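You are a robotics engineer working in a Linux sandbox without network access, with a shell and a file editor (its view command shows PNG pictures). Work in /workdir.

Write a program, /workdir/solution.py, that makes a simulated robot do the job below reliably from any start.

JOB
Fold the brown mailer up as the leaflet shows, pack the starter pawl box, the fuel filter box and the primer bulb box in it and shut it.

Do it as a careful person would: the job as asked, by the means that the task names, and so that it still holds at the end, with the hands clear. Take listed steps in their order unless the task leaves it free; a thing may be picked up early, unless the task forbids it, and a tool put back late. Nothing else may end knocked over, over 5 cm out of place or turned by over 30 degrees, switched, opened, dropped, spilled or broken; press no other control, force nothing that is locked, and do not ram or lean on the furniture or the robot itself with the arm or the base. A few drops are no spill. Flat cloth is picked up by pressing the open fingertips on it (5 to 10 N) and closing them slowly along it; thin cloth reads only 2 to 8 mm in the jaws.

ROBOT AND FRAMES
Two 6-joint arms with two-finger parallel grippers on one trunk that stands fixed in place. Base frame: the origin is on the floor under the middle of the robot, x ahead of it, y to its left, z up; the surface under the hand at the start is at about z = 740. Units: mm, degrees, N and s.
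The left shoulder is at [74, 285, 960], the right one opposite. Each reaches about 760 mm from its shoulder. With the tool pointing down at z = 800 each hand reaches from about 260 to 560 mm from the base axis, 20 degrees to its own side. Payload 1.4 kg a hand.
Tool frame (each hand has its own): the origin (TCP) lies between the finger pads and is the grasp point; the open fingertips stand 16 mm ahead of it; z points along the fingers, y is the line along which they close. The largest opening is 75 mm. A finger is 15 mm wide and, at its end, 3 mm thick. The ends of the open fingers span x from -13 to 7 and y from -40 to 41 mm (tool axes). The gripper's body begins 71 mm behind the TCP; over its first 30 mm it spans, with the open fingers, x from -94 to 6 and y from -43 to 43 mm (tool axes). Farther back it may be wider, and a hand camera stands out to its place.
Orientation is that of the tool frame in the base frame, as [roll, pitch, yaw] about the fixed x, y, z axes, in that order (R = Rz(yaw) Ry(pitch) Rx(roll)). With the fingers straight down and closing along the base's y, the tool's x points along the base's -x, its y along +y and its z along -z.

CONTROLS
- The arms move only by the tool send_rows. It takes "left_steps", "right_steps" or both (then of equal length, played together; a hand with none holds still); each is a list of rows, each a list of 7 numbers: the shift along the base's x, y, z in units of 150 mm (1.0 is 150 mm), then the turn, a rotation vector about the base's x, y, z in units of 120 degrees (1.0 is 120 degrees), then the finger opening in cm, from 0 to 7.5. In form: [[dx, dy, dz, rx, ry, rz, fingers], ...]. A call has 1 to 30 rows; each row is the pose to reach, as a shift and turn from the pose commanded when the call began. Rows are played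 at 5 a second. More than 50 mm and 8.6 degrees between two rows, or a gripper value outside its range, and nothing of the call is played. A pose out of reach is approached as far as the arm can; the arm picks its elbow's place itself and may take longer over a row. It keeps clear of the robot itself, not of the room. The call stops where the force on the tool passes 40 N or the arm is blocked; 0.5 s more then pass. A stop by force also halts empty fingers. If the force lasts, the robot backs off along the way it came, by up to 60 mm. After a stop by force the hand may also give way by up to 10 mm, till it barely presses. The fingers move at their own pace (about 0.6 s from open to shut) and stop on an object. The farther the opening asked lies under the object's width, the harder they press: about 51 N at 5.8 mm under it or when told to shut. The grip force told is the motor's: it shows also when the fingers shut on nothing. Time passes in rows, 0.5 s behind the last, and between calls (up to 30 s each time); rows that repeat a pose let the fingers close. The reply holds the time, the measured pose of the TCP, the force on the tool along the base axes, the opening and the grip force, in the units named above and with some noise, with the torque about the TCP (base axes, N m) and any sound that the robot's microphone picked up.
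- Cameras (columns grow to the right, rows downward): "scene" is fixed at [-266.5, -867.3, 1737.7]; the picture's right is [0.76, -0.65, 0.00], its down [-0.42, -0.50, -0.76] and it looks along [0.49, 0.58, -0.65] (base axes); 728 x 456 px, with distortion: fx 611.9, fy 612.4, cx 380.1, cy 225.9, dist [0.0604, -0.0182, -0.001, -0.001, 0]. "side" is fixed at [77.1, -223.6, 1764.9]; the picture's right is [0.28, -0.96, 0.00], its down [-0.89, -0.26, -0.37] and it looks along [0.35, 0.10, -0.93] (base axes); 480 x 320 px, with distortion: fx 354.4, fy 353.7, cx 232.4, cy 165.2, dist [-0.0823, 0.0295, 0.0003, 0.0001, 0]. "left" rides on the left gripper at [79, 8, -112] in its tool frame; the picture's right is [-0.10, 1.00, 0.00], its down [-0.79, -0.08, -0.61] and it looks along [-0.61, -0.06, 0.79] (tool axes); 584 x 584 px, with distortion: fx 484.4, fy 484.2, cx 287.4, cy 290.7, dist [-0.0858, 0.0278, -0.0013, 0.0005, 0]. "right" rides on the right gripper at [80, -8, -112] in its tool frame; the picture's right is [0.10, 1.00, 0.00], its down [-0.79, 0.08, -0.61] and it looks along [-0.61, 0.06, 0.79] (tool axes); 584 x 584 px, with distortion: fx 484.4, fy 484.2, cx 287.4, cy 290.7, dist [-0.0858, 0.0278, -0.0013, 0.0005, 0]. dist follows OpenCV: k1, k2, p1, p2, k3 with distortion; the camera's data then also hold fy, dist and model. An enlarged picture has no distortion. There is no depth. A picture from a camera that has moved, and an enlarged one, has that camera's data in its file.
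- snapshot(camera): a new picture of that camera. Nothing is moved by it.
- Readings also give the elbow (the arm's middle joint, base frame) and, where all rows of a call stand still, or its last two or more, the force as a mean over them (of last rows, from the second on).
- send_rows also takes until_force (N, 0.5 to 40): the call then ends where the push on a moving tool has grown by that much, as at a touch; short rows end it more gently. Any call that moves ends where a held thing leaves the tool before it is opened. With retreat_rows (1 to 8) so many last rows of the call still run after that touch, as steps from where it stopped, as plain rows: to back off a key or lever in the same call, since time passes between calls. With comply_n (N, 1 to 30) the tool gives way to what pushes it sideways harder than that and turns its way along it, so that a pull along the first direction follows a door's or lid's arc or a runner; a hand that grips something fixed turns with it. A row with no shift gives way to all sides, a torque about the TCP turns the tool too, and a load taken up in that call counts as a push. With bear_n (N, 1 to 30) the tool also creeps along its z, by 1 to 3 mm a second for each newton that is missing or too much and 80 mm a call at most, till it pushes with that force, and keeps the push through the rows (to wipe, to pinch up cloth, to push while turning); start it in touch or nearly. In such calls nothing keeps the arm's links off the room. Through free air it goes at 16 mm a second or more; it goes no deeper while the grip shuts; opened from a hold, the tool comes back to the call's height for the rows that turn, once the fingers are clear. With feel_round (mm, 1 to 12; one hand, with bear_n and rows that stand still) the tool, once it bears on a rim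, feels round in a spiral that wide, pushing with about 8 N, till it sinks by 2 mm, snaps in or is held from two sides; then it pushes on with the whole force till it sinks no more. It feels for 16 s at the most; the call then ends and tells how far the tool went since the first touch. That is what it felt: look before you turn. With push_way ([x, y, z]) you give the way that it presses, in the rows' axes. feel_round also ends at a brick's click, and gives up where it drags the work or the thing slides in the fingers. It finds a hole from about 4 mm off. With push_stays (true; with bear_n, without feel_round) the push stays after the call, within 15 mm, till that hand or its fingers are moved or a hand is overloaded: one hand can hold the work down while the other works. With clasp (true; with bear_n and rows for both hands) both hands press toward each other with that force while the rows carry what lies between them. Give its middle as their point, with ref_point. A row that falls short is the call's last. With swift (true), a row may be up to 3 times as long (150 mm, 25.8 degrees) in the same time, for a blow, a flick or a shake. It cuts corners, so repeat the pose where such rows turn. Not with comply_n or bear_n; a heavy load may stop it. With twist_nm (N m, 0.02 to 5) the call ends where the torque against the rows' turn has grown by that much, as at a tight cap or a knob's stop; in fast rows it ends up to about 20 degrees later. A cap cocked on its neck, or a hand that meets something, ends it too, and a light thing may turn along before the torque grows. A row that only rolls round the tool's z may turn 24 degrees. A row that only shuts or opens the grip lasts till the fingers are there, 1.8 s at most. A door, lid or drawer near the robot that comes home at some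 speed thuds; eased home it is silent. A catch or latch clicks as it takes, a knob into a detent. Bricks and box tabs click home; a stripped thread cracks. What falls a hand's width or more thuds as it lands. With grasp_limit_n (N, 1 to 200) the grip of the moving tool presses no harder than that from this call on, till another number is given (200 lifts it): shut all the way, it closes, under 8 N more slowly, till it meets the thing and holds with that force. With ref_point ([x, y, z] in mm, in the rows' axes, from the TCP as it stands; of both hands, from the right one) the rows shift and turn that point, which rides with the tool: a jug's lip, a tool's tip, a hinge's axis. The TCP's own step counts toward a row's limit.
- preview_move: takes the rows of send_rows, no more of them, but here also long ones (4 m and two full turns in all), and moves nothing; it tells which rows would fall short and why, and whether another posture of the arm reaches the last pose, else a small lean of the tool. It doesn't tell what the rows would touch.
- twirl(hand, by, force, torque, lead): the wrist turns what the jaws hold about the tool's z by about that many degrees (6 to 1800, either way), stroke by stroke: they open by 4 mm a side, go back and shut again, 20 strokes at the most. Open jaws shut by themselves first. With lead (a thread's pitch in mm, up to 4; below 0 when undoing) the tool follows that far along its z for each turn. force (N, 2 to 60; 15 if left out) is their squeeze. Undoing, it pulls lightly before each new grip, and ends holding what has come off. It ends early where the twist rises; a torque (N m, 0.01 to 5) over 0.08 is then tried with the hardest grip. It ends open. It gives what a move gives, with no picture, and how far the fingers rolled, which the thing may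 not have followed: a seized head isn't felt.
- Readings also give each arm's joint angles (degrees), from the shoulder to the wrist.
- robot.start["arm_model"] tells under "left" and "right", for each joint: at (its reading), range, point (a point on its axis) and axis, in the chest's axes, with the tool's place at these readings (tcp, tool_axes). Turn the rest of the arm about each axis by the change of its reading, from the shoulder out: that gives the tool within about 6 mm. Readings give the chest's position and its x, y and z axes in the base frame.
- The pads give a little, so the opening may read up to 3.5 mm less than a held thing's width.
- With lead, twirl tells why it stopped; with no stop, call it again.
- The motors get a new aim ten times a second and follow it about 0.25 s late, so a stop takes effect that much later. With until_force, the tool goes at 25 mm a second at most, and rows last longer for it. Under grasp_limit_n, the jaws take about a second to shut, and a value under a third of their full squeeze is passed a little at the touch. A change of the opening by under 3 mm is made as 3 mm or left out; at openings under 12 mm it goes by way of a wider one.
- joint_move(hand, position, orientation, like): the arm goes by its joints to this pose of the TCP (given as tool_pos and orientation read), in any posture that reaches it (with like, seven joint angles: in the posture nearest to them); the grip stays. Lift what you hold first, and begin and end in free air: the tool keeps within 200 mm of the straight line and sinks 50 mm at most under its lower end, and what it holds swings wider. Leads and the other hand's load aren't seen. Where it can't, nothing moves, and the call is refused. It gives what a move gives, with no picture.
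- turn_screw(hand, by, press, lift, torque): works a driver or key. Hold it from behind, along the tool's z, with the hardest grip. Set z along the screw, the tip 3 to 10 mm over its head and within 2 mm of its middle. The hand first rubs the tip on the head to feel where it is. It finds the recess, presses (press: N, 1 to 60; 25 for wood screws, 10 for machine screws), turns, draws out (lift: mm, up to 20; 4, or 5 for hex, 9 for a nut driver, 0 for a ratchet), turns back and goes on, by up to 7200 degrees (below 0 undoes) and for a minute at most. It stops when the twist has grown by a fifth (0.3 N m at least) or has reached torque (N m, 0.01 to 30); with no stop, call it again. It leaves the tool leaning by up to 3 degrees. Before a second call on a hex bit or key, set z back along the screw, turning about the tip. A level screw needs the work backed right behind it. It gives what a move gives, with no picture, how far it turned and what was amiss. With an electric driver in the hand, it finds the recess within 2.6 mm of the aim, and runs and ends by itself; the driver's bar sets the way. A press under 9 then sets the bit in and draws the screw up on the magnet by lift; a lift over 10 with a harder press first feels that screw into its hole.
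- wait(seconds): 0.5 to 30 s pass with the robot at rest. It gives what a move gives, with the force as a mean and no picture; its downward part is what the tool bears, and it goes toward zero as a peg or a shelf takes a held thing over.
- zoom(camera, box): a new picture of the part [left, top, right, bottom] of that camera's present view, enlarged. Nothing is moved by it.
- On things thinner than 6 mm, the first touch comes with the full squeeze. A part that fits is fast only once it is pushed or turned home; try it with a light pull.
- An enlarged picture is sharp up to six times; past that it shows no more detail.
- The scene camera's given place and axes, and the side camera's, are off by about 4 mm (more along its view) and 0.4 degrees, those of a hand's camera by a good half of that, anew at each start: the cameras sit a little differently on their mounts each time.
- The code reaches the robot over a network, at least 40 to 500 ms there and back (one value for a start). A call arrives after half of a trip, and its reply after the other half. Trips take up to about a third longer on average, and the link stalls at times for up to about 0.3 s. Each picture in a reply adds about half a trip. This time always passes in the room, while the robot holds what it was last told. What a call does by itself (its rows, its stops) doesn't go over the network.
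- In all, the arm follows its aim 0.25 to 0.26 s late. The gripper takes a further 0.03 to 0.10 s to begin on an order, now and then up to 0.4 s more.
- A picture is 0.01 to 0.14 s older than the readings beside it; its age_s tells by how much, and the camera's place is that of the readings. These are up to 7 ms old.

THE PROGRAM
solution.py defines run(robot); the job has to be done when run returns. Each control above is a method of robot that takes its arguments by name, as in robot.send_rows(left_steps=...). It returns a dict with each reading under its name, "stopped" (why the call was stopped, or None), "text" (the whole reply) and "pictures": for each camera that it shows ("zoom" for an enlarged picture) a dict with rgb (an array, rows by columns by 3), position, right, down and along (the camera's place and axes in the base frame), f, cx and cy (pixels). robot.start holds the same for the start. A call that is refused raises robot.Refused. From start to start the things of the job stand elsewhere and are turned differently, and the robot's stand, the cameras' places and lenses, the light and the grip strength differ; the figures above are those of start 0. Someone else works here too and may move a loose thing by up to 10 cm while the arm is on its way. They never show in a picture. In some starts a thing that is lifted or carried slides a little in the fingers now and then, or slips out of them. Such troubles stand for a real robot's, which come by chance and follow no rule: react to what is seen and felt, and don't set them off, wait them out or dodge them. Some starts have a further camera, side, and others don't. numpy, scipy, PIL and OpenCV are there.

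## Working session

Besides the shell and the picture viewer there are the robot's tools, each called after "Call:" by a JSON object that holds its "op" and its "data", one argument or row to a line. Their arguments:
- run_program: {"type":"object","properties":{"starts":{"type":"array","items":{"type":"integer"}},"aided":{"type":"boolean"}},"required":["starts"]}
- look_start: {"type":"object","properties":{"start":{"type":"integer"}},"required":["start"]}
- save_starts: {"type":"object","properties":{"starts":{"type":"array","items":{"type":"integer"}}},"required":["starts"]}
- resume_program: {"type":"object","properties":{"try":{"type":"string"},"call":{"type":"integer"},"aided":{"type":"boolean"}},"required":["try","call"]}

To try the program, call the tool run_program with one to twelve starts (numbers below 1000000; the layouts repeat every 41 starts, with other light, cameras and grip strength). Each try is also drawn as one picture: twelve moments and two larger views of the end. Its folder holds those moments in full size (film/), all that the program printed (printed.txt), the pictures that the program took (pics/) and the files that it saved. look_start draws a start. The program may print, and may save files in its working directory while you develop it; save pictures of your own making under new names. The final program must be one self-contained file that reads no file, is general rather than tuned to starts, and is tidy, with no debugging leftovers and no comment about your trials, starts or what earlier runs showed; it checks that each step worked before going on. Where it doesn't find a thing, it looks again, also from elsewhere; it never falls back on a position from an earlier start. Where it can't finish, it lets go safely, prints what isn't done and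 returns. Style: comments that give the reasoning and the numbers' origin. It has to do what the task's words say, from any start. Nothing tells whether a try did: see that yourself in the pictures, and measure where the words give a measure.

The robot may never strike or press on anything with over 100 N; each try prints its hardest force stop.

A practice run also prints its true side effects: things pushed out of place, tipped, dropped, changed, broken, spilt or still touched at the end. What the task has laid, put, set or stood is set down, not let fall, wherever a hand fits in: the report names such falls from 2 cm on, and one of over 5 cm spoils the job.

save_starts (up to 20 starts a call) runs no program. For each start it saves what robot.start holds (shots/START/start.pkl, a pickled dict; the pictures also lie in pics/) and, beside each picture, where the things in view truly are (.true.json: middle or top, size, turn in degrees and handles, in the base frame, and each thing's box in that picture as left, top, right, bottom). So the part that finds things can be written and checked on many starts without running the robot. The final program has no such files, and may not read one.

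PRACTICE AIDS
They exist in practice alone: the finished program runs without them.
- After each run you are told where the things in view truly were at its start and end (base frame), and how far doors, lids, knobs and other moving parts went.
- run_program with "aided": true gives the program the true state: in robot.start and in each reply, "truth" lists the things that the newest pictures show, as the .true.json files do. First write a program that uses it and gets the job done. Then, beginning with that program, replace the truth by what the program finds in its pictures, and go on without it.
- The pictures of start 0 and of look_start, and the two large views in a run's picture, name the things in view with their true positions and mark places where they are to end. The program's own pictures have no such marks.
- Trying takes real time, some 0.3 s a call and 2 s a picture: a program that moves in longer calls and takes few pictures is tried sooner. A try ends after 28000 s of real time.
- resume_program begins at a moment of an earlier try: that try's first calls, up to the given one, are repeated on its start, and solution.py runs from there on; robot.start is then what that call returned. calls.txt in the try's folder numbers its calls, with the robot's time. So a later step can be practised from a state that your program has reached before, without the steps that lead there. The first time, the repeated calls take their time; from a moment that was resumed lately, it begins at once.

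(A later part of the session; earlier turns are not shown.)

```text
truly, at the end (base frame, mm): brown mailer middle [380.0, 1.0, 741.0], turned -89.0 degrees; starter pawl box middle [384.0, 59.0, 754.0], turned 1.0 degrees; brown mailer inside top [384.0, 1.0, 743.0], turned -89.0 degrees; fuel filter box middle [389.0, 10.0, 755.0], turned 1.0 degrees; primer bulb box middle [391.0, -53.0, 753.0], turned 2.0 degrees; brown mailer left wall top middle [378.0, 96.0, 805.0], turned to 87.2 degrees (shut 90.0, open 0.0); brown mailer right wall top middle [382.0, -94.0, 804.0], turned to 92.8 degrees (shut 90.0, open 0.0); brown mailer left lid wing middle [379.0, 88.0, 779.0], turned to 89.1 degrees (shut 90.0, open 0.0); brown mailer left outer wall middle [378.0, 99.0, 773.0], turned to 89.6 degrees (shut 90.0, open 0.0); brown mailer left front ear middle [346.0, 95.0, 772.0], turned to 89.5 degrees (shut 90.0, open 0.0); brown mailer left inner wall middle [378.0, 92.0, 774.0], turned to 92.1 degrees (shut 90.0, open 0.0); brown mailer right lid wing middle [383.0, -86.0, 779.0], turned to 89.0 degrees (shut 90.0, open 0.0); brown mailer right outer wall middle [382.0, -98.0, 773.0], turned to 89.6 degrees (shut 90.0, open 0.0); brown mailer right front ear middle [351.0, -95.0, 772.0], turned to 89.5 degrees (shut 90.0, open 0.0); brown mailer right inner wall middle [382.0, -91.0, 773.0], turned to 86.6 degrees (shut 90.0, open 0.0); brown mailer left back ear middle [409.0, 97.0, 771.0], turned to 89.5 degrees (shut 90.0, open 0.0)
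truly, parts that move: brown mailer left front ear turns from 90 (shut) to 0 (open) degrees: -0 at the start, -27.9 to 170.9 on the way, 89.5 at the end; brown mailer front wall turns from 90 (shut) to 0 (open) degrees: 0 at the start, 0 to 148.6 on the way, 89.4 at the end; brown mailer left outer wall turns from 90 (shut) to 0 (open) degrees: -0 at the start, -2 to 90.4 on the way, 89.6 at the end; brown mailer left wall top turns from 90 (shut) to 0 (open) degrees: 0 at the start, 0 to 99.2 on the way, 87.2 at the end; brown mailer left inner wall turns from 90 (shut) to 0 (open) degrees: 0 at the start, 0 to 111.1 on the way, 92.1 at the end; brown mailer left back ear turns from 90 (shut) to 0 (open) degrees: 0 at the start, -27.8 to 153.8 on the way, 89.5 at the end; brown mailer back wall turns from 90 (shut) to 0 (open) degrees: -0 at the start, -0.1 to 147.9 on the way, 90.9 at the end; brown mailer right front ear turns from 90 (shut) to 0 (open) degrees: -0 at the start, -28.2 to 165.8 on the way, 89.5 at the end

start 168: the program ran to its end; ended at 1164 s after 642 calls; force stops 0; side effects: none; picture: runs/131_start168/film.png
truly, at the start (base frame, mm): brown mailer middle [269.0, -171.0, 741.0], turned -102.0 degrees; starter pawl box middle [410.0, 63.0, 751.0], turned -111.0 degrees; brown mailer inside top [273.0, -172.0, 743.0], turned -102.0 degrees; fuel filter box middle [283.0, 246.0, 752.0], turned 57.0 degrees; primer bulb box middle [463.0, -578.0, 750.0], turned 18.0 degrees; brown mailer left wall top middle [303.0, -10.0, 741.0], turned to 0.0 degrees (shut 90.0, open 0.0); brown mailer left inner wall middle [311.0, 23.0, 741.0], turned to 0.0 degrees (shut 90.0, open 0.0); brown mailer left outer wall middle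 [296.0, -44.0, 741.0], turned to -0.0 degrees (shut 90.0, open 0.0); brown mailer left front ear middle [209.0, -36.0, 741.0], turned to -0.0 degrees (shut 90.0, open 0.0); brown mailer left back ear middle [379.0, -72.0, 741.0], turned to 0.0 degrees (shut 90.0, open 0.0); brown mailer right outer wall middle [241.0, -298.0, 741.0], turned to -0.0 degrees (shut 90.0, open 0.0); brown mailer right back ear middle [328.0, -307.0, 741.0], turned to 0.0 degrees (shut 90.0, open 0.0); brown mailer right wall top middle [234.0, -332.0, 741.0], turned to 0.0 degrees (shut 90.0, open 0.0); brown mailer front wall middle [183.0, -153.0, 741.0], turned to 0.0 degrees (shut 90.0, open 0.0); brown mailer right inner wall middle [227.0, -366.0, 741.0], turned to 0.0 degrees (shut 90.0, open 0.0); brown mailer back wall middle [355.0, -190.0, 741.0], turned to -0.0 degrees (shut 90.0, open 0.0)
truly, at the end (base frame, mm): brown mailer middle [367.0, 6.0, 741.0], turned -98.0 degrees; starter pawl box middle [383.0, 69.0, 754.0], turned -8.0 degrees; brown mailer inside top [371.0, 5.0, 743.0], turned -98.0 degrees; fuel filter box middle [377.0, 16.0, 755.0], turned -8.0 degrees; primer bulb box middle [369.0, -50.0, 753.0], turned -4.0 degrees; brown mailer left lid wing middle [376.0, 93.0, 817.0], turned to 88.2 degrees (shut 90.0, open 0.0); brown mailer right lid wing middle [352.0, -81.0, 817.0], turned to 88.2 degrees (shut 90.0, open 0.0); brown mailer left wall top middle [381.0, 100.0, 804.0], turned to 93.5 degrees (shut 90.0, open 0.0); brown mailer right wall top middle [354.0, -88.0, 804.0], turned to 93.4 degrees (shut 90.0, open 0.0); brown mailer tuck flap middle [307.0, 14.0, 858.0], turned to 53.5 degrees (shut 90.0, open 0.0); brown mailer left outer wall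 middle [381.0, 103.0, 773.0], turned to 89.6 degrees (shut 90.0, open 0.0); brown mailer left front ear middle [350.0, 104.0, 771.0], turned to 89.5 degrees (shut 90.0, open 0.0); brown mailer right outer wall middle [354.0, -92.0, 773.0], turned to 89.6 degrees (shut 90.0, open 0.0); brown mailer left inner wall middle [380.0, 96.0, 773.0], turned to 85.8 degrees (shut 90.0, open 0.0); brown mailer right inner wall middle [355.0, -85.0, 773.0], turned to 86.0 degrees (shut 90.0, open 0.0); brown mailer lid middle [377.0, 4.0, 836.0], turned to 54.0 degrees (shut 90.0, open 0.0)
truly, parts that move: brown mailer left wall top turns from 90 (shut) to 0 (open) degrees: 0 at the start, -0.3 to 99.3 on the way, 93.5 at the end; brown mailer left inner wall turns from 90 (shut) to 0 (open) degrees: 0 at the start, 0 to 107.5 on the way, 85.8 at the end; brown mailer left outer wall turns from 90 (shut) to 0 (open) degrees: -0 at the start, -0 to 90.4 on the way, 89.6 at the end; brown mailer left front ear turns from 90 (shut) to 0 (open) degrees: -0 at the start, -33 to 167.3 on the way, 89.5 at the end; brown mailer left back ear turns from 90 (shut) to 0 (open) degrees: 0 at the start, -20.2 to 149 on the way, 89.5 at the end; brown mailer right outer wall turns from 90 (shut) to 0 (open) degrees: -0 at the start, -0 to 90.4 on the way, 89.6 at the end; brown mailer right back ear turns from 90 (shut) to 0 (open) degrees: 0 at the start, -20.2 to 153.8 on the way, 89.5 at the end; brown mailer right wall top turns from 90 (shut) to 0 (open) degrees: 0 at the start, -0.3 to 94.8 on the way, 93.4 at the end

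start 169: the program ran to its end; ended at 1160 s after 624 calls; force stops 0; side effects: none; picture: runs/131_start169/film.png
truly, at the start (base frame, mm): brown mailer middle [361.0, -79.0, 741.0], turned -127.0 degrees; starter pawl box middle [651.0, 85.0, 751.0], turned -15.0 degrees; brown mailer inside top [364.0, -82.0, 743.0], turned -127.0 degrees; fuel filter box middle [286.0, 221.0, 752.0], turned -111.0 degrees; primer bulb box middle [522.0, -359.0, 750.0], turned 24.0 degrees; brown mailer right back ear middle [357.0, -227.0, 741.0], turned to 0.0 degrees (shut 90.0, open 0.0); brown mailer right outer wall middle [282.0, -183.0, 741.0], turned to -0.0 degrees (shut 90.0, open 0.0); brown mailer back wall middle [431.0, -133.0, 741.0], turned to -0.0 degrees (shut 90.0, open 0.0); brown mailer right wall top middle [261.0, -210.0, 741.0], turned to 0.0 degrees (shut 90.0, open 0.0); brown mailer right lid wing middle [433.0, -273.0, 741.0], turned to 0.0 degrees (shut 90.0, open 0.0); brown mailer right inner wall middle [240.0, -238.0, 741.0], turned to 0.0 degrees (shut 90.0, open 0.0); brown mailer lid middle [500.0, -185.0, 741.0], turned to -0.0 degrees (shut 90.0, open 0.0); brown mailer right front ear middle [219.0, -122.0, 741.0], turned to -0.0 degrees (shut 90.0, open 0.0); brown mailer front wall middle [291.0, -26.0, 741.0], turned to 0.0 degrees (shut 90.0, open 0.0); brown mailer left back ear middle [503.0, -37.0, 741.0], turned to 0.0 degrees (shut 90.0, open 0.0); brown mailer left front ear middle [365.0, 69.0, 741.0], turned to -0.0 degrees (shut 90.0, open 0.0)
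truly, at the end (base frame, mm): brown mailer middle [390.0, -5.0, 741.0], turned -106.0 degrees; starter pawl box middle [410.0, 59.0, 754.0], turned -16.0 degrees; brown mailer inside top [394.0, -6.0, 743.0], turned -106.0 degrees; fuel filter box middle [395.0, 6.0, 755.0], turned -14.0 degrees; primer bulb box middle [379.0, -62.0, 753.0], turned -14.0 degrees; brown mailer right lid wing middle [362.0, -88.0, 817.0], turned to 88.2 degrees (shut 90.0, open 0.0); brown mailer left lid wing middle [412.0, 80.0, 817.0], turned to 88.2 degrees (shut 90.0, open 0.0); brown mailer right wall top middle [364.0, -96.0, 804.0], turned to 93.2 degrees (shut 90.0, open 0.0); brown mailer left wall top middle [417.0, 86.0, 804.0], turned to 92.8 degrees (shut 90.0, open 0.0); brown mailer tuck flap middle [331.0, 12.0, 859.0], turned to 51.5 degrees (shut 90.0, open 0.0); brown mailer right outer wall middle [363.0, -100.0, 773.0], turned to 89.6 degrees (shut 90.0, open 0.0); brown mailer right back ear middle [393.0, -105.0, 771.0], turned to 89.5 degrees (shut 90.0, open 0.0); brown mailer left front ear middle [387.0, 95.0, 771.0], turned to 89.5 degrees (shut 90.0, open 0.0); brown mailer right inner wall middle [365.0, -93.0, 773.0], turned to 86.1 degrees (shut 90.0, open 0.0); brown mailer lid middle [400.0, -8.0, 836.0], turned to 54.2 degrees (shut 90.0, open 0.0); brown mailer left outer wall middle [418.0, 90.0, 773.0], turned to 89.6 degrees (shut 90.0, open 0.0)
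truly, parts that move: brown mailer right back ear turns from 90 (shut) to 0 (open) degrees: 0 at the start, -25.5 to 152.9 on the way, 89.5 at the end; brown mailer right outer wall turns from 90 (shut) to 0 (open) degrees: -0 at the start, -0 to 90.4 on the way, 89.6 at the end; brown mailer back wall turns from 90 (shut) to 0 (open) degrees: -0 at the start, -0 to 146.9 on the way, 91.2 at the end; brown mailer right wall top turns from 90 (shut) to 0 (open) degrees: 0 at the start, 0 to 98.2 on the way, 93.2 at the end; brown mailer right lid wing turns from 90 (shut) to 0 (open) degrees: 0 at the start, 0 to 168.2 on the way, 88.2 at the end; brown mailer right inner wall turns from 90 (shut) to 0 (open) degrees: 0 at the start, 0 to 105.3 on the way, 86.1 at the end; brown mailer lid turns from 90 (shut) to 0 (open) degrees: -0 at the start, -16.1 to 86.8 on the way, 54.2 at the end; brown mailer right front ear turns from 90 (shut) to 0 (open) degrees: -0 at the start, -28 to 170 on the way, 89.5 at the end

start 170: the program ran to its end; ended at 1212 s after 670 calls; force stops 0; side effects: none; picture: runs/131_start170/film.png
truly, at the start (base frame, mm): brown mailer middle [401.0, -264.0, 741.0], turned 46.0 degrees; starter pawl box middle [326.0, 58.0, 751.0], turned -97.0 degrees; brown mailer inside top [398.0, -261.0, 743.0], turned 46.0 degrees; fuel filter box middle [486.0, 42.0, 752.0], turned -88.0 degrees; primer bulb box middle [4.0, -571.0, 750.0], turned 76.0 degrees; brown mailer tuck flap middle [215.0, -87.0, 741.0], turned to -0.0 degrees (shut 90.0, open 0.0); brown mailer right lid wing middle [350.0, -64.0, 741.0], turned to 0.0 degrees (shut 90.0, open 0.0); brown mailer lid middle [275.0, -144.0, 741.0], turned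 to -0.0 degrees (shut 90.0, open 0.0); brown mailer left wall top middle [287.0, -384.0, 741.0], turned to 0.0 degrees (shut 90.0, open 0.0); brown mailer left outer wall middle [311.0, -358.0, 741.0], turned to -0.0 degrees (shut 90.0, open 0.0); brown mailer left inner wall middle [264.0, -408.0, 741.0], turned to 0.0 degrees (shut 90.0, open 0.0); brown mailer left back ear middle [255.0, -291.0, 741.0], turned to 0.0 degrees (shut 90.0, open 0.0); brown mailer right back ear middle [421.0, -118.0, 741.0], turned to 0.0 degrees (shut 90.0, open 0.0); brown mailer back wall middle [337.0, -203.0, 741.0], turned to -0.0 degrees (shut 90.0, open 0.0); brown mailer left front ear middle [381.0, -411.0, 741.0], turned to -0.0 degrees (shut 90.0, open 0.0); brown mailer left lid wing middle [198.0, -223.0, 741.0], turned to 0.0 degrees (shut 90.0, open 0.0)
truly, at the end (base frame, mm): brown mailer middle [383.0, 12.0, 741.0], turned -109.0 degrees; starter pawl box middle [409.0, 74.0, 754.0], turned -18.0 degrees; fuel filter box middle [390.0, 17.0, 755.0], turned 161.0 degrees; primer bulb box middle [373.0, -40.0, 753.0], turned 166.0 degrees; brown mailer left lid wing middle [409.0, 96.0, 817.0], turned to 88.2 degrees (shut 90.0, open 0.0); brown mailer right lid wing middle [352.0, -70.0, 817.0], turned to 88.2 degrees (shut 90.0, open 0.0); brown mailer left wall top middle [414.0, 102.0, 804.0], turned to 93.2 degrees (shut 90.0, open 0.0); brown mailer right wall top middle [353.0, -78.0, 804.0], turned to 93.4 degrees (shut 90.0, open 0.0); brown mailer tuck flap middle [325.0, 32.0, 857.0], turned to 54.1 degrees (shut 90.0, open 0.0); brown mailer left front ear middle [385.0, 112.0, 771.0], turned to 89.5 degrees (shut 90.0, open 0.0); brown mailer left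 outer wall middle [415.0, 105.0, 773.0], turned to 89.6 degrees (shut 90.0, open 0.0); brown mailer left inner wall middle [413.0, 99.0, 773.0], turned to 86.1 degrees (shut 90.0, open 0.0); brown mailer lid middle [393.0, 9.0, 836.0], turned to 54.1 degrees (shut 90.0, open 0.0); brown mailer right outer wall middle [351.0, -81.0, 773.0], turned to 89.6 degrees (shut 90.0, open 0.0); brown mailer right back ear middle [382.0, -88.0, 771.0], turned to 89.5 degrees (shut 90.0, open 0.0); brown mailer right inner wall middle [354.0, -74.0, 773.0], turned to 85.9 degrees (shut 90.0, open 0.0)
truly, parts that move: brown mailer tuck flap turns from 90 (shut) to 0 (open) degrees: -0 at the start, -1.2 to 124.9 on the way, 54.1 at the end; brown mailer right lid wing turns from 90 (shut) to 0 (open) degrees: 0 at the start, 0 to 169.8 on the way, 88.2 at the end; brown mailer lid turns from 90 (shut) to 0 (open) degrees: -0 at the start, -17 to 86.8 on the way, 54.1 at the end; brown mailer left wall top turns from 90 (shut) to 0 (open) degrees: 0 at the start, 0 to 99.3 on the way, 93.2 at the end; brown mailer left outer wall turns from 90 (shut) to 0 (open) degrees: -0 at the start, -0 to 90.4 on the way, 89.6 at the end; brown mailer left inner wall turns from 90 (shut) to 0 (open) degrees: 0 at the start, 0 to 110.6 on the way, 86.1 at the end; brown mailer left back ear turns from 90 (shut) to 0 (open) degrees: 0 at the start, -20.6 to 153.6 on the way, 89.5 at the end; brown mailer right back ear turns from 90 (shut) to 0 (open) degrees: 0 at the start, -20.6 to 155.1 on the way, 89.5 at the end

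start 191: the program ran to its end; ended at 416 s after 230 calls; force stops 0; side effects: order left inner is still touched; picture: runs/131_start191/film.png
truly, at the start (base frame, mm): brown mailer middle [454.0, -288.0, 741.0], turned 66.0 degrees; starter pawl box middle [329.0, 135.0, 751.0], turned -26.0 degrees; brown mailer inside top [451.0, -287.0, 743.0], turned 66.0 degrees; fuel filter box middle [461.0, 219.0, 752.0], turned -126.0 degrees; primer bulb box middle [577.0, -501.0, 750.0], turned 122.0 degrees; brown mailer back wall middle [374.0, -253.0, 741.0], turned to -0.0 degrees (shut 90.0, open 0.0); brown mailer lid middle [295.0, -219.0, 741.0], turned to -0.0 degrees (shut 90.0, open 0.0); brown mailer left lid wing middle [250.0, -319.0, 741.0], turned to 0.0 degrees (shut 90.0, open 0.0); brown mailer left back ear middle [327.0, -364.0, 741.0], turned to 0.0 degrees (shut 90.0, open 0.0); brown mailer tuck flap middle [219.0, -185.0, 741.0], turned to -0.0 degrees (shut 90.0, open 0.0); brown mailer right lid wing middle [338.0, -117.0, 741.0], turned to 0.0 degrees (shut 90.0, open 0.0); brown mailer right back ear middle [423.0, -144.0, 741.0], turned to 0.0 degrees (shut 90.0, open 0.0); brown mailer left outer wall middle [402.0, -408.0, 741.0], turned to -0.0 degrees (shut 90.0, open 0.0); brown mailer left wall top middle [388.0, -440.0, 741.0], turned to 0.0 degrees (shut 90.0, open 0.0); brown mailer right outer wall middle [506.0, -169.0, 741.0], turned to -0.0 degrees (shut 90.0, open 0.0); brown mailer front wall middle [535.0, -324.0, 741.0], turned to 0.0 degrees (shut 90.0, open 0.0)
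truly, at the end (base frame, mm): brown mailer middle [383.0, -96.0, 781.0], turned 12.0 degrees; starter pawl box middle [417.0, 454.0, 751.0], turned 3.0 degrees; brown mailer inside top [382.0, -92.0, 779.0], turned 12.0 degrees; fuel filter box middle [567.0, 349.0, 752.0], turned 146.0 degrees; primer bulb box middle [577.0, -501.0, 750.0], turned 122.0 degrees; brown mailer front wall middle [390.0, -130.0, 850.0], turned to 58.6 degrees (shut 90.0, open 0.0); brown mailer left front ear middle [273.0, -155.0, 849.0], turned to 0.0 degrees (shut 90.0, open 0.0); brown mailer right front ear middle [507.0, -105.0, 849.0], turned to -0.0 degrees (shut 90.0, open 0.0); brown mailer tuck flap middle [333.0, 139.0, 765.0], turned to -0.3 degrees (shut 90.0, open 0.0); brown mailer left outer wall middle [256.0, -123.0, 781.0], turned to -0.1 degrees (shut 90.0, open 0.0); brown mailer left wall top middle [221.0, -130.0, 781.0], turned to -1.8 degrees (shut 90.0, open 0.0); brown mailer lid middle [350.0, 59.0, 754.0], turned to 3.3 degrees (shut 90.0, open 0.0); brown mailer left inner wall middle [188.0, -139.0, 779.0], turned to -1.7 degrees (shut 90.0, open 0.0); brown mailer right lid wing middle [457.0, 82.0, 755.0], turned to 1.1 degrees (shut 90.0, open 0.0); brown mailer right outer wall middle [510.0, -69.0, 781.0], turned to 0.0 degrees (shut 90.0, open 0.0); brown mailer back wall middle [368.0, -25.0, 745.0], turned to 47.8 degrees (shut 90.0, open 0.0)
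truly, parts that move: brown mailer back wall turns from 90 (shut) to 0 (open) degrees: -0 at the start, -0 to 119.1 on the way, 47.8 at the end; brown mailer lid turns from 90 (shut) to 0 (open) degrees: -0 at the start, -4.1 to 19.6 on the way, 3.3 at the end; brown mailer left lid wing turns from 90 (shut) to 0 (open) degrees: 0 at the start, 0 to 1.4 on the way, 1.1 at the end; brown mailer left back ear turns from 90 (shut) to 0 (open) degrees: 0 at the start, 0 to 1.4 on the way, 1.2 at the end; brown mailer tuck flap turns from 90 (shut) to 0 (open) degrees: -0 at the start, -1.4 to 5.9 on the way, -0.3 at the end; brown mailer right lid wing turns from 90 (shut) to 0 (open) degrees: 0 at the start, 0 to 1.1 on the way, 1.1 at the end; brown mailer right back ear turns from 90 (shut) to 0 (open) degrees: 0 at the start, 0 to 0.1 on the way, 0.1 at the end; brown mailer left outer wall turns from 90 (shut) to 0 (open) degrees: -0 at the start, -0.1 to 1.5 on the way, -0.1 at the end
```

```bash
cd /workdir && cp bak/solution_v5.py solution.py && cat src/h_lid.py
```

```text
    # ------------------------------------------------------------ the lid

    def crimp(self, name, crease, R, path, gap):
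        """Lead a flap round with one fingertip while the other finger stays behind the lid, then squeeze to `gap`.

        `path` lists the flap's angle and the force it takes there.
        """
        rig, radius = self.rig, 44
        for angle, force in path:
            rig.move(**{name: Step(crease.polar(radius, angle, 3), R, radius * sind(max(angle, 90)) + 11, crease.turned(0, -force, angle),
                                   np.sign(R[:, 1] @ crease.up))}, speed=14)
            self.note(f'push {angle}', name)
        rig.move(**{name: Step(crease.at(-radius, gap / 2), opening=gap)}, grasp_limit_n=45, pause=4)
        self.note(f'crimped', name)

    def fold_wing(self, name):
        """Pushed from behind, the lid would give way before the wing; so the first bend is made by turning a pinch."""
        rig, m, s = self.rig, self.mailer, -self.rig.arms[name].side
        wing = "wing" + TAGS[name]
        crease, R = Crease(m, wing, 178), leaning(m.way(s, 0), 68, m.way(s, 0))

        def pinched(angle, radius=16, **options):
            return Step(crease.polar(radius, angle), turn(cross(crease.out, crease.up), angle) @ R, **options)

        self.travel(name, pinched(0, 70, opening=50))
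        rig.move(**{name: pinched(0)})
        rig.move(**{name: Step(opening=0)}, grasp_limit_n=30, pause=3)
        self.note('pinched', name)
        for angle in (35, 70, 100, 75, 50):
            rig.move(**{name: pinched(angle)}, speed=20)
            self.note(f'turn {angle}', name)
        rig.move(**{name: [Step(opening=30), Step(), pinched(50, 72)]})
        self.note('released', name)
        crease = Crease(m, wing, 174)
        rig.move(**{name: Step(crease.at(72, 22), R, 55, finger=np.sign(R[:, 1] @ crease.up))})
        self.crimp(name, crease, R, ((30, 0), (55, 1), (80, 2), (105, 2), (125, 2), (142, 1.5)), 14)
        rig.move(**{name: Step(crease.at(-44, 33), opening=OPEN)}, pause=1)
        self.note('opened', name)
        rig.move(**{name: Step(crease.at(-44, 33) - 100 * R[:, 2])})
        m.angles[wing] = 90

    def tuck_crease(self, lid, aside=0.0):
        return Crease(self.mailer.bent(lid=lid, back=90), "tuck", aside)

    def lid_axes(self, name, angle, lean=28):
        """Tool axes with the jaws along v, turned by `angle` from upright as the lid turns, and leaning a little aside."""
        m, s = self.mailer, -self.rig.arms[name].side
        return turn(m.way(1, 0), angle) @ leaning(m.way(s, 0), lean, m.way(s, 0))

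    def fold_tuck(self, name):
        """Break the tuck's crease by turning a pinch on it, while drawing the lid back so that the lid's own crease is spared.

        Each step lists the hand's turn, the lid's angle, and the newtons on the 110 mm lid that balance the bend and draw it back.
        """
        rig, m = self.rig, self.mailer

        def crease(lid):
            return self.tuck_crease(lid, -30 * rig.arms[name].side)

        R, other = self.lid_axes(name, 0, 42), partner(name)
        held = rig.arms[other].pose()[0]
        self.travel(name, Step(crease(-2).polar(30, 0) - 55 * R[:, 2], R, 50))
        rig.move(**{name: Step(crease(-2).polar(30, 0))})
        rig.settle(name)
        rig.move(**{name: Step(opening=0)}, grasp_limit_n=50, pause=3)
        self.note('pinched', name)
        for angle, lid, bend, back in ((15, 0, 2, 0), (30, 0, 2.5, 0), (50, -3, 2, .7), (70, -11, 1.8, 2), (83, -24, 1.7, 3),
                                       (65, -10, .3, 0), (53, -3, 0, 0)):
            pull = crease(lid).way(0, -bend - back)
            rig.move(**{name: Step(crease(lid).polar(30, angle - lid), self.lid_axes(name, angle, 42),
                                   push=pull, moment=m.way(bend * 110, 0)),
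                        other: Step(push=-(9 + back) * UP - pull)}, speed=18)
            self.note(f'turn {angle}', name, other)
        m.x, m.y = m.at(0, (rig.arms[other].pose()[0] - held) @ m.way(0, 1))[:2]
        rig.move(**{name: [Step(opening=30), Step(), Step(crease(-3).polar(80, 56))]})
        m.angles["tuck"] = 55
        self.note('released', name)

    def hook(self, name, lid, tuck, radius, hand, bend, shut):
        """The step that has one fingertip on the tuck and the other on the lid. `bend` and `shut` are the creases' moments."""
        crease, R = self.tuck_crease(lid), self.lid_axes(name, hand)
        front = np.sign(R[:, 1] @ crease.up)
        across, tip = front * R[:, 1], crease.polar(radius, tuck, MID)
        gap = (tip - crease.at(0, 0)) @ crease.up / (across @ crease.up)
        lever = 110 + (tip - gap * across - crease.origin) @ crease.out
        on_tuck = crease.turned(0, -bend / radius, tuck)
        on_lid = max(0, shut - bend * (1 + 110 * cosd(tuck) / radius)) / lever * crease.up if shut else np.zeros(3)
        moment = cross(gap / 2 * across, on_tuck - on_lid)
        return Step(tip - 6 * R[:, 0], R, min(OPEN, gap) if shut else OPEN, on_tuck + on_lid, front, moment)

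    def catch_tuck(self, name):
        """Push the tuck past a right angle with one finger, hold it there with the other behind the lid, and start the lid.

        While the lid is steep the mailer is apt to slide, so the other hand holds it until the wing comes by (at 37 degrees),
        and the fingers move up toward the tuck's crease, where they wedge more firmly.
        """
        rig, crease, R = self.rig, self.tuck_crease(0), self.lid_axes(name, 0)
        self.travel(name, Step(crease.at(48, 28), R, OPEN, finger=np.sign(R[:, 1] @ crease.up)))
        for lid, tuck, bend in ((-3.5, 54, 10), (1, 68, 70), (4, 82, 125), (4, 96, 170), (1, 110, 195)):
            rig.move(**{name: self.hook(name, lid, tuck, 43, 0, bend, 0)}, speed=14)
            self.note(f'push {tuck}', name)
        rig.move(**{name: self.hook(name, 5, 116, 44, 0, 195, 110)}, speed=14, grasp_limit_n=200, pause=1)
        self.note('hooked', name)
        steps = [self.hook(name, lid, tuck, radius, 0, 170, shut)
                 for lid, tuck, radius, shut in ((14, 114, 39, 280), (24, 114, 34, 370), (33, 116, 32, 380))]
        beyond = rig.lead(name, steps, speed=14)
        self.let_go(partner(name), 14)
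        self.park(partner(name))
        self.close_lid(name, 33, beyond)

    def regain_tuck(self, name):
        """After a miss the tuck overhangs the front wall, which then cannot be held. So tuck and lid are squeezed together.

        That also pushes the lid down; from 60 degrees on the tuck's edge would meet the wall. A lid that is already far down
        gives the rear finger no purchase, so the other hand then stands behind the back wall as a stop.
        """
        m, s = self.mailer, self.rig.arms[name].side
        lid, tuck = m.angles["lid"], m.angles["tuck"]
        end = min(lid + 24, 57)
        if lid > 35:
            self.hold(partner(name), m.at(10 * s, 65, 52), leaning(m.way(s, 0), 52, m.way(s, -.85)), np.zeros(3))
        steps = [self.hook(name, *angles, 40, 0, 0, 1) for angles in np.linspace((lid, tuck), (end, 120), 5)]
        self.travel(name, Step(steps[0].P + 25 * UP, steps[0].R, OPEN, finger=steps[0].finger))
        self.close_lid(name, end, self.rig.lead(name, steps + steps[-1:], speed=14, grasp_limit_n=200, pause=1))

    def close_lid(self, name, begun, beyond):
        """Swing the lid on from `begun` degrees with the tuck held at over 105, which takes its edge inside the front wall.

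        At 76 degrees the wall keeps the tuck in, so the lower finger slips out while the upper one stays on the lid.
        """
        steps = [self.hook(name, lid, tuck, radius, hand, 170, shut) for lid, tuck, radius, hand, shut in (
            (45, 119, 34, 4, 360), (56, 120, 35, 14, 330), (67, 118, 34, 23, 300), (76, 114, 32, 28, 280)) if lid > begun + 4]
        crease = Crease(self.mailer, "lid")
        upper = -np.sign(self.lid_axes(name, 0)[:, 1] @ crease.up)
        for lid, hand, gap in ((78, 14, 54), (80, 0, 62), (82, -8, 75)):
            R = self.lid_axes(name, hand)
            steps.append(Step(crease.polar(66, lid, MID) - 6 * R[:, 0], R, gap, crease.turned(0, -4, lid), upper))
        self.rig.lead(name, steps, beyond, speed=14)
        self.press_lid(name)

    def lid_pressing(self, name, lid, force=0.0):
        """The step that has one finger of the open hand on the lid's middle."""
        crease, R = Crease(self.mailer, "lid"), self.lid_axes(name, -8)
        return Step(crease.polar(66, lid, MID) - 6 * R[:, 0], R, OPEN, -force * UP, -np.sign(self.lid_axes(name, 0)[:, 1] @ crease.up))

    def press_lid(self, name):
        """Press the lid home. The hand's height tells whether it is: 73 mm then, and 1 more a degree.

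        Only the flaps' friction keeps the lid down, so it is held there till its crease has eased.
        """
        for force in (6, 14):
            self.rig.move(**{name: self.lid_pressing(name, 90, force)}, speed=12)
            self.note(f'press {force}', name)
        self.rig.wait(25)
        height = self.rig.arms[name].pose()[0][2] - BENCH
        self.lift_off(name)
        if height > 78:
            raise Trouble("the lid does not go right down")
```

```bash
cd /workdir && cat src/k_run.py && diff bak/src_v5/h_lid.py src/h_lid.py; diff bak/src_v5/b_rig.py src/b_rig.py; cat dev/lg.sh; cat dev/mk.sh
```

```text
    # ------------------------------------------------------------ the leaflet's steps, each begun from what is seen

    def expect(self, flap, least, most=180):
        if not least <= self.mailer.angles[flap] <= most:
            raise Trouble(f"the {flap} flap stands at {self.mailer.angles[flap]:.0f} degrees")

    def look(self):
        self.park(*HANDS)
        return self.observe(*self.flaps)

    def prepare(self):
        self.take_stock()
        self.plan()

    def stand_walls(self):
        self.flaps = "front", "back", "lid"
        if self.mailer.angles["front"] < 20:
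            self.lay_across()
        elif self.wall_ease(self.mailer) < 4:
            self.carry(self.route(self.mailer, self.stage)[0])
            self.look()
        for wall, action, wanted in (("front", self.raise_front, 61), ("back", self.raise_back, 50)):
            for _ in range(2):  # a wall that leans out farther would ride up the finger that squeezes it
                if self.mailer.angles[wall] < wanted:
                    action()
                    self.look()
            self.expect(wall, 50)
        self.squeeze_walls()
        self.look()
        self.expect("front", 68)
        self.expect("back", 68)

    def bring_round(self):
        for _ in range(5):
            off = self.station.place() - self.mailer.place()
            if abs(off[0]) < 13 and abs(off[1]) < 18 and abs(wrap(off[2])) < 4:
                return
            self.carry(self.route(self.mailer, self.station)[0])
            self.look()
        raise Trouble("the mailer could not be turned to the robot")

    def fold_ears(self, name):
        ears = {wall: wall + "ear" + TAGS[name] for wall in ("back", "front")}
        self.flaps = "front", "back", "lid", *ears.values()
        self.bring_round()
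        self.hold_wall(partner(name))
        for wall, ear in ears.items():
            if self.mailer.angles[ear] < 60:
                self.fold_ear(name, wall)
        self.park(name)
        self.let_go(partner(name), 40)
        self.look()
        for ear in ears.values():
            self.expect(ear, 50)

    def fold_side(self, name):
        other, (outer, top, inner) = partner(name), (part + TAGS[name] for part in ("outer", "top", "inner"))
        self.flaps = "front", "back", "lid", outer, top, inner
        self.bring_round()
        self.hold_wall(other)
        if self.mailer.angles[outer] < 80:
            self.rig.heard.clear()
        self.stand_back(name)
        self.roll_side(name)
        self.lock_side(name)
        self.park(name)
        self.let_go(other, 40)
        self.look()
        self.expect(outer, 80)
        if not self.clicked():
            raise Trouble("the tabs have not clicked")
        self.mailer.angles.update({outer: 90, top: 90, inner: 90})

    def fill(self, key):
        self.flaps = "back", "lid"
        self.pack(key)

    def bend_wing(self, name):
        wing = "wing" + TAGS[name]
        self.flaps = "lid", wing
        self.bring_round()
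        self.hold_wall(partner(name))
        self.fold_wing(name)
        self.park(name)
        self.let_go(partner(name), 40)
        self.look()
        self.expect(wing, 75)

    def shut(self):
        self.flaps = "back", "lid", "tuck"
        again = self.mailer.angles["lid"] > 70
        if again:
            self.travel("left", self.lid_pressing("left", 55))
            self.press_lid("left")
        elif self.mailer.angles["lid"] > 8 and self.mailer.angles["tuck"] > 35:
            self.regain_tuck("left")
        else:
            self.bring_round()
            self.hold_wall("right", True)
            if self.mailer.angles["tuck"] < 35:
                self.fold_tuck("left")
            self.catch_tuck("left")
        self.look()
        self.expect("lid", 83 if again else 86)  # the outline of a lid that is right down is matched by 84 to 90 degrees

    def withdraw(self, name):
        """Let go of the card and draw the hand back along its fingers, or upward where it cannot go that way."""
        arm = self.rig.arms[name]
        P, R = arm.pose()
        ways = [P - far * R[:, 2] + rise * UP for rise in (0, 40) for far in (70, 40)] + [P + 50 * UP]
        out = max(ways, key=lambda way: min(self.ease(name, [(way, R)]), 3))
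        self.rig.move(**{name: [Step(P, R), Step(opening=min(OPEN, arm.gap + 22 * (arm.gap > .8))), Step(), Step(), Step(out)]})

    def recover(self):
        """After a mishap: put a held box back, get both hands clear, the higher one first, and see how things stand."""
        if self.bench is None:
            return
        for name, arm in sorted(self.rig.arms.items(), key=lambda item: -item[1].pose()[0][2]):
            if arm.holding and self.still_holds(name):
                self.rig.move(**{name: Step(arm.step.P * [1, 1, 0] + (BENCH + 115) * UP)})
                self.set_down(name, *arm.holding[1:])
            elif np.linalg.norm(arm.step.P - self.rest(name).P) > 30:
                self.withdraw(name)
        self.look()

    def stages(self):
        return [("finding the mailer and the boxes", self.prepare),
                ("raising the front and back walls", self.stand_walls),
                *((f"folding in the {name} ears", partial(self.fold_ears, name)) for name in HANDS),
                *((f"folding the {name} side wall", partial(self.fold_side, name)) for name in HANDS[::-1]),
                *((f"packing the {key}", partial(self.fill, key)) for key in PARTS),
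                *((f"bending the lid's {name} wing", partial(self.bend_wing, name)) for name in HANDS[::-1]),
                ("shutting the lid", self.shut)]

    def attempt(self, what, stage, tries=5):
        """Do a stage; after a mishap, get clear and begin it again. A refused call or a failed fit is a mishap like any other."""
        for k in range(tries):
            try:
                if k:
                    self.recover()
                stage()
                return True
            except Exception as trouble:
                print(f"While {what}: {trouble}.")
        return False


def run(robot):
    job = Job(robot)
    stages = job.stages()
    for k, (what, stage) in enumerate(stages):
        if not job.attempt(what, stage):
            job.attempt("letting go", job.recover, 2)
            print("Not done:", "; ".join(what for what, _ in stages[k:]))
            return
    print("The mailer is folded, packed and shut.")
93c93,97
<         """Push the tuck past a right angle with one finger, and hold it there with the other finger behind the lid."""
---
>         """Push the tuck past a right angle with one finger, hold it there with the other behind the lid, and start the lid.
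> 
>         While the lid is steep the mailer is apt to slide, so the other hand holds it until the wing comes by (at 37 degrees),
>         and the fingers move up toward the tuck's crease, where they wedge more firmly.
>         """
100a105,125
>         steps = [self.hook(name, lid, tuck, radius, 0, 170, shut)
>                  for lid, tuck, radius, shut in ((14, 114, 39, 280), (24, 114, 34, 370), (33, 116, 32, 380))]
>         beyond = rig.lead(name, steps, speed=14)
>         self.let_go(partner(name), 14)
>         self.park(partner(name))
>         self.close_lid(name, 33, beyond)
> 
>     def regain_tuck(self, name):
>         """After a miss the tuck overhangs the front wall, which then cannot be held. So tuck and lid are squeezed together.
> 
>         That also pushes the lid down; from 60 degrees on the tuck's edge would meet the wall. A lid that is already far down
>         gives the rear finger no purchase, so the other hand then stands behind the back wall as a stop.
>         """
>         m, s = self.mailer, self.rig.arms[name].side
>         lid, tuck = m.angles["lid"], m.angles["tuck"]
>         end = min(lid + 24, 57)
>         if lid > 35:
>             self.hold(partner(name), m.at(10 * s, 65, 52), leaning(m.way(s, 0), 52, m.way(s, -.85)), np.zeros(3))
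>         steps = [self.hook(name, *angles, 40, 0, 0, 1) for angles in np.linspace((lid, tuck), (end, 120), 5)]
>         self.travel(name, Step(steps[0].P + 25 * UP, steps[0].R, OPEN, finger=steps[0].finger))
>         self.close_lid(name, end, self.rig.lead(name, steps + steps[-1:], speed=14, grasp_limit_n=200, pause=1))
102,103c127,128
<     def close_lid(self, name):
<         """Swing the lid down with the tuck held at 114 degrees, which takes its edge inside the front wall.
---
>     def close_lid(self, name, begun, beyond):
>         """Swing the lid on from `begun` degrees with the tuck held at over 105, which takes its edge inside the front wall.
107d131
<         rig, m = self.rig, self.mailer
109,111c133,134
<             (14, 114, 43, 0, 280), (24, 114, 42, 0, 370), (34, 114, 41, 0, 380), (45, 114, 39, 4, 360),
<             (56, 114, 38, 14, 330), (67, 114, 35, 23, 300), (76, 112, 32, 28, 280))]
<         crease = Crease(m, "lid")
---
>             (45, 119, 34, 4, 360), (56, 120, 35, 14, 330), (67, 118, 34, 23, 300), (76, 114, 32, 28, 280)) if lid > begun + 4]
>         crease = Crease(self.mailer, "lid")
116c139
<         rig.lead(name, steps, speed=14)
---
>         self.rig.lead(name, steps, beyond, speed=14)
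155c155
<     def lead(self, name, steps, most=20.0, **options):
---
>     def lead(self, name, steps, beyond=0.0, most=20.0, **options):
157d156
<         beyond = np.zeros(3)
162a162
>         return beyond
#!/bin/bash
# lg.sh run start from-pattern count [drop-keys]
grep -v "^travel" $(ls -d /workdir/runs/$1_start$2)/log.txt | grep -A$4 -m1 -E "$3" | sed -E 's/\[ +/[/g; s/  +/ /g; s/, 74[12]\]/]/; s/ t0//; s/ (RT|RI|Rw|Lw|LT|LI|RO|LO|T|L|LBe|RBe)=-?[01]\.[0-9]//g' | sed -E "s/ (${5:-zz})=[-0-9.]+//g" | cut -c1-${6:-190}
#!/bin/bash
# mk.sh [run-prefix tag]
cd /workdir; cat src/*.py dev/harness.py /tmp/e.py > solution.py
if [ -n "$1" ]; then d=$(ls -d runs/$1* | head -1); echo "STATE='''$(cat $d/state_$2.txt)'''" >> solution.py; grep "CHECKPOINT $2 " $d/log.txt; tail -1 $d/calls.txt; fi
python3 -m py_compile solution.py
```

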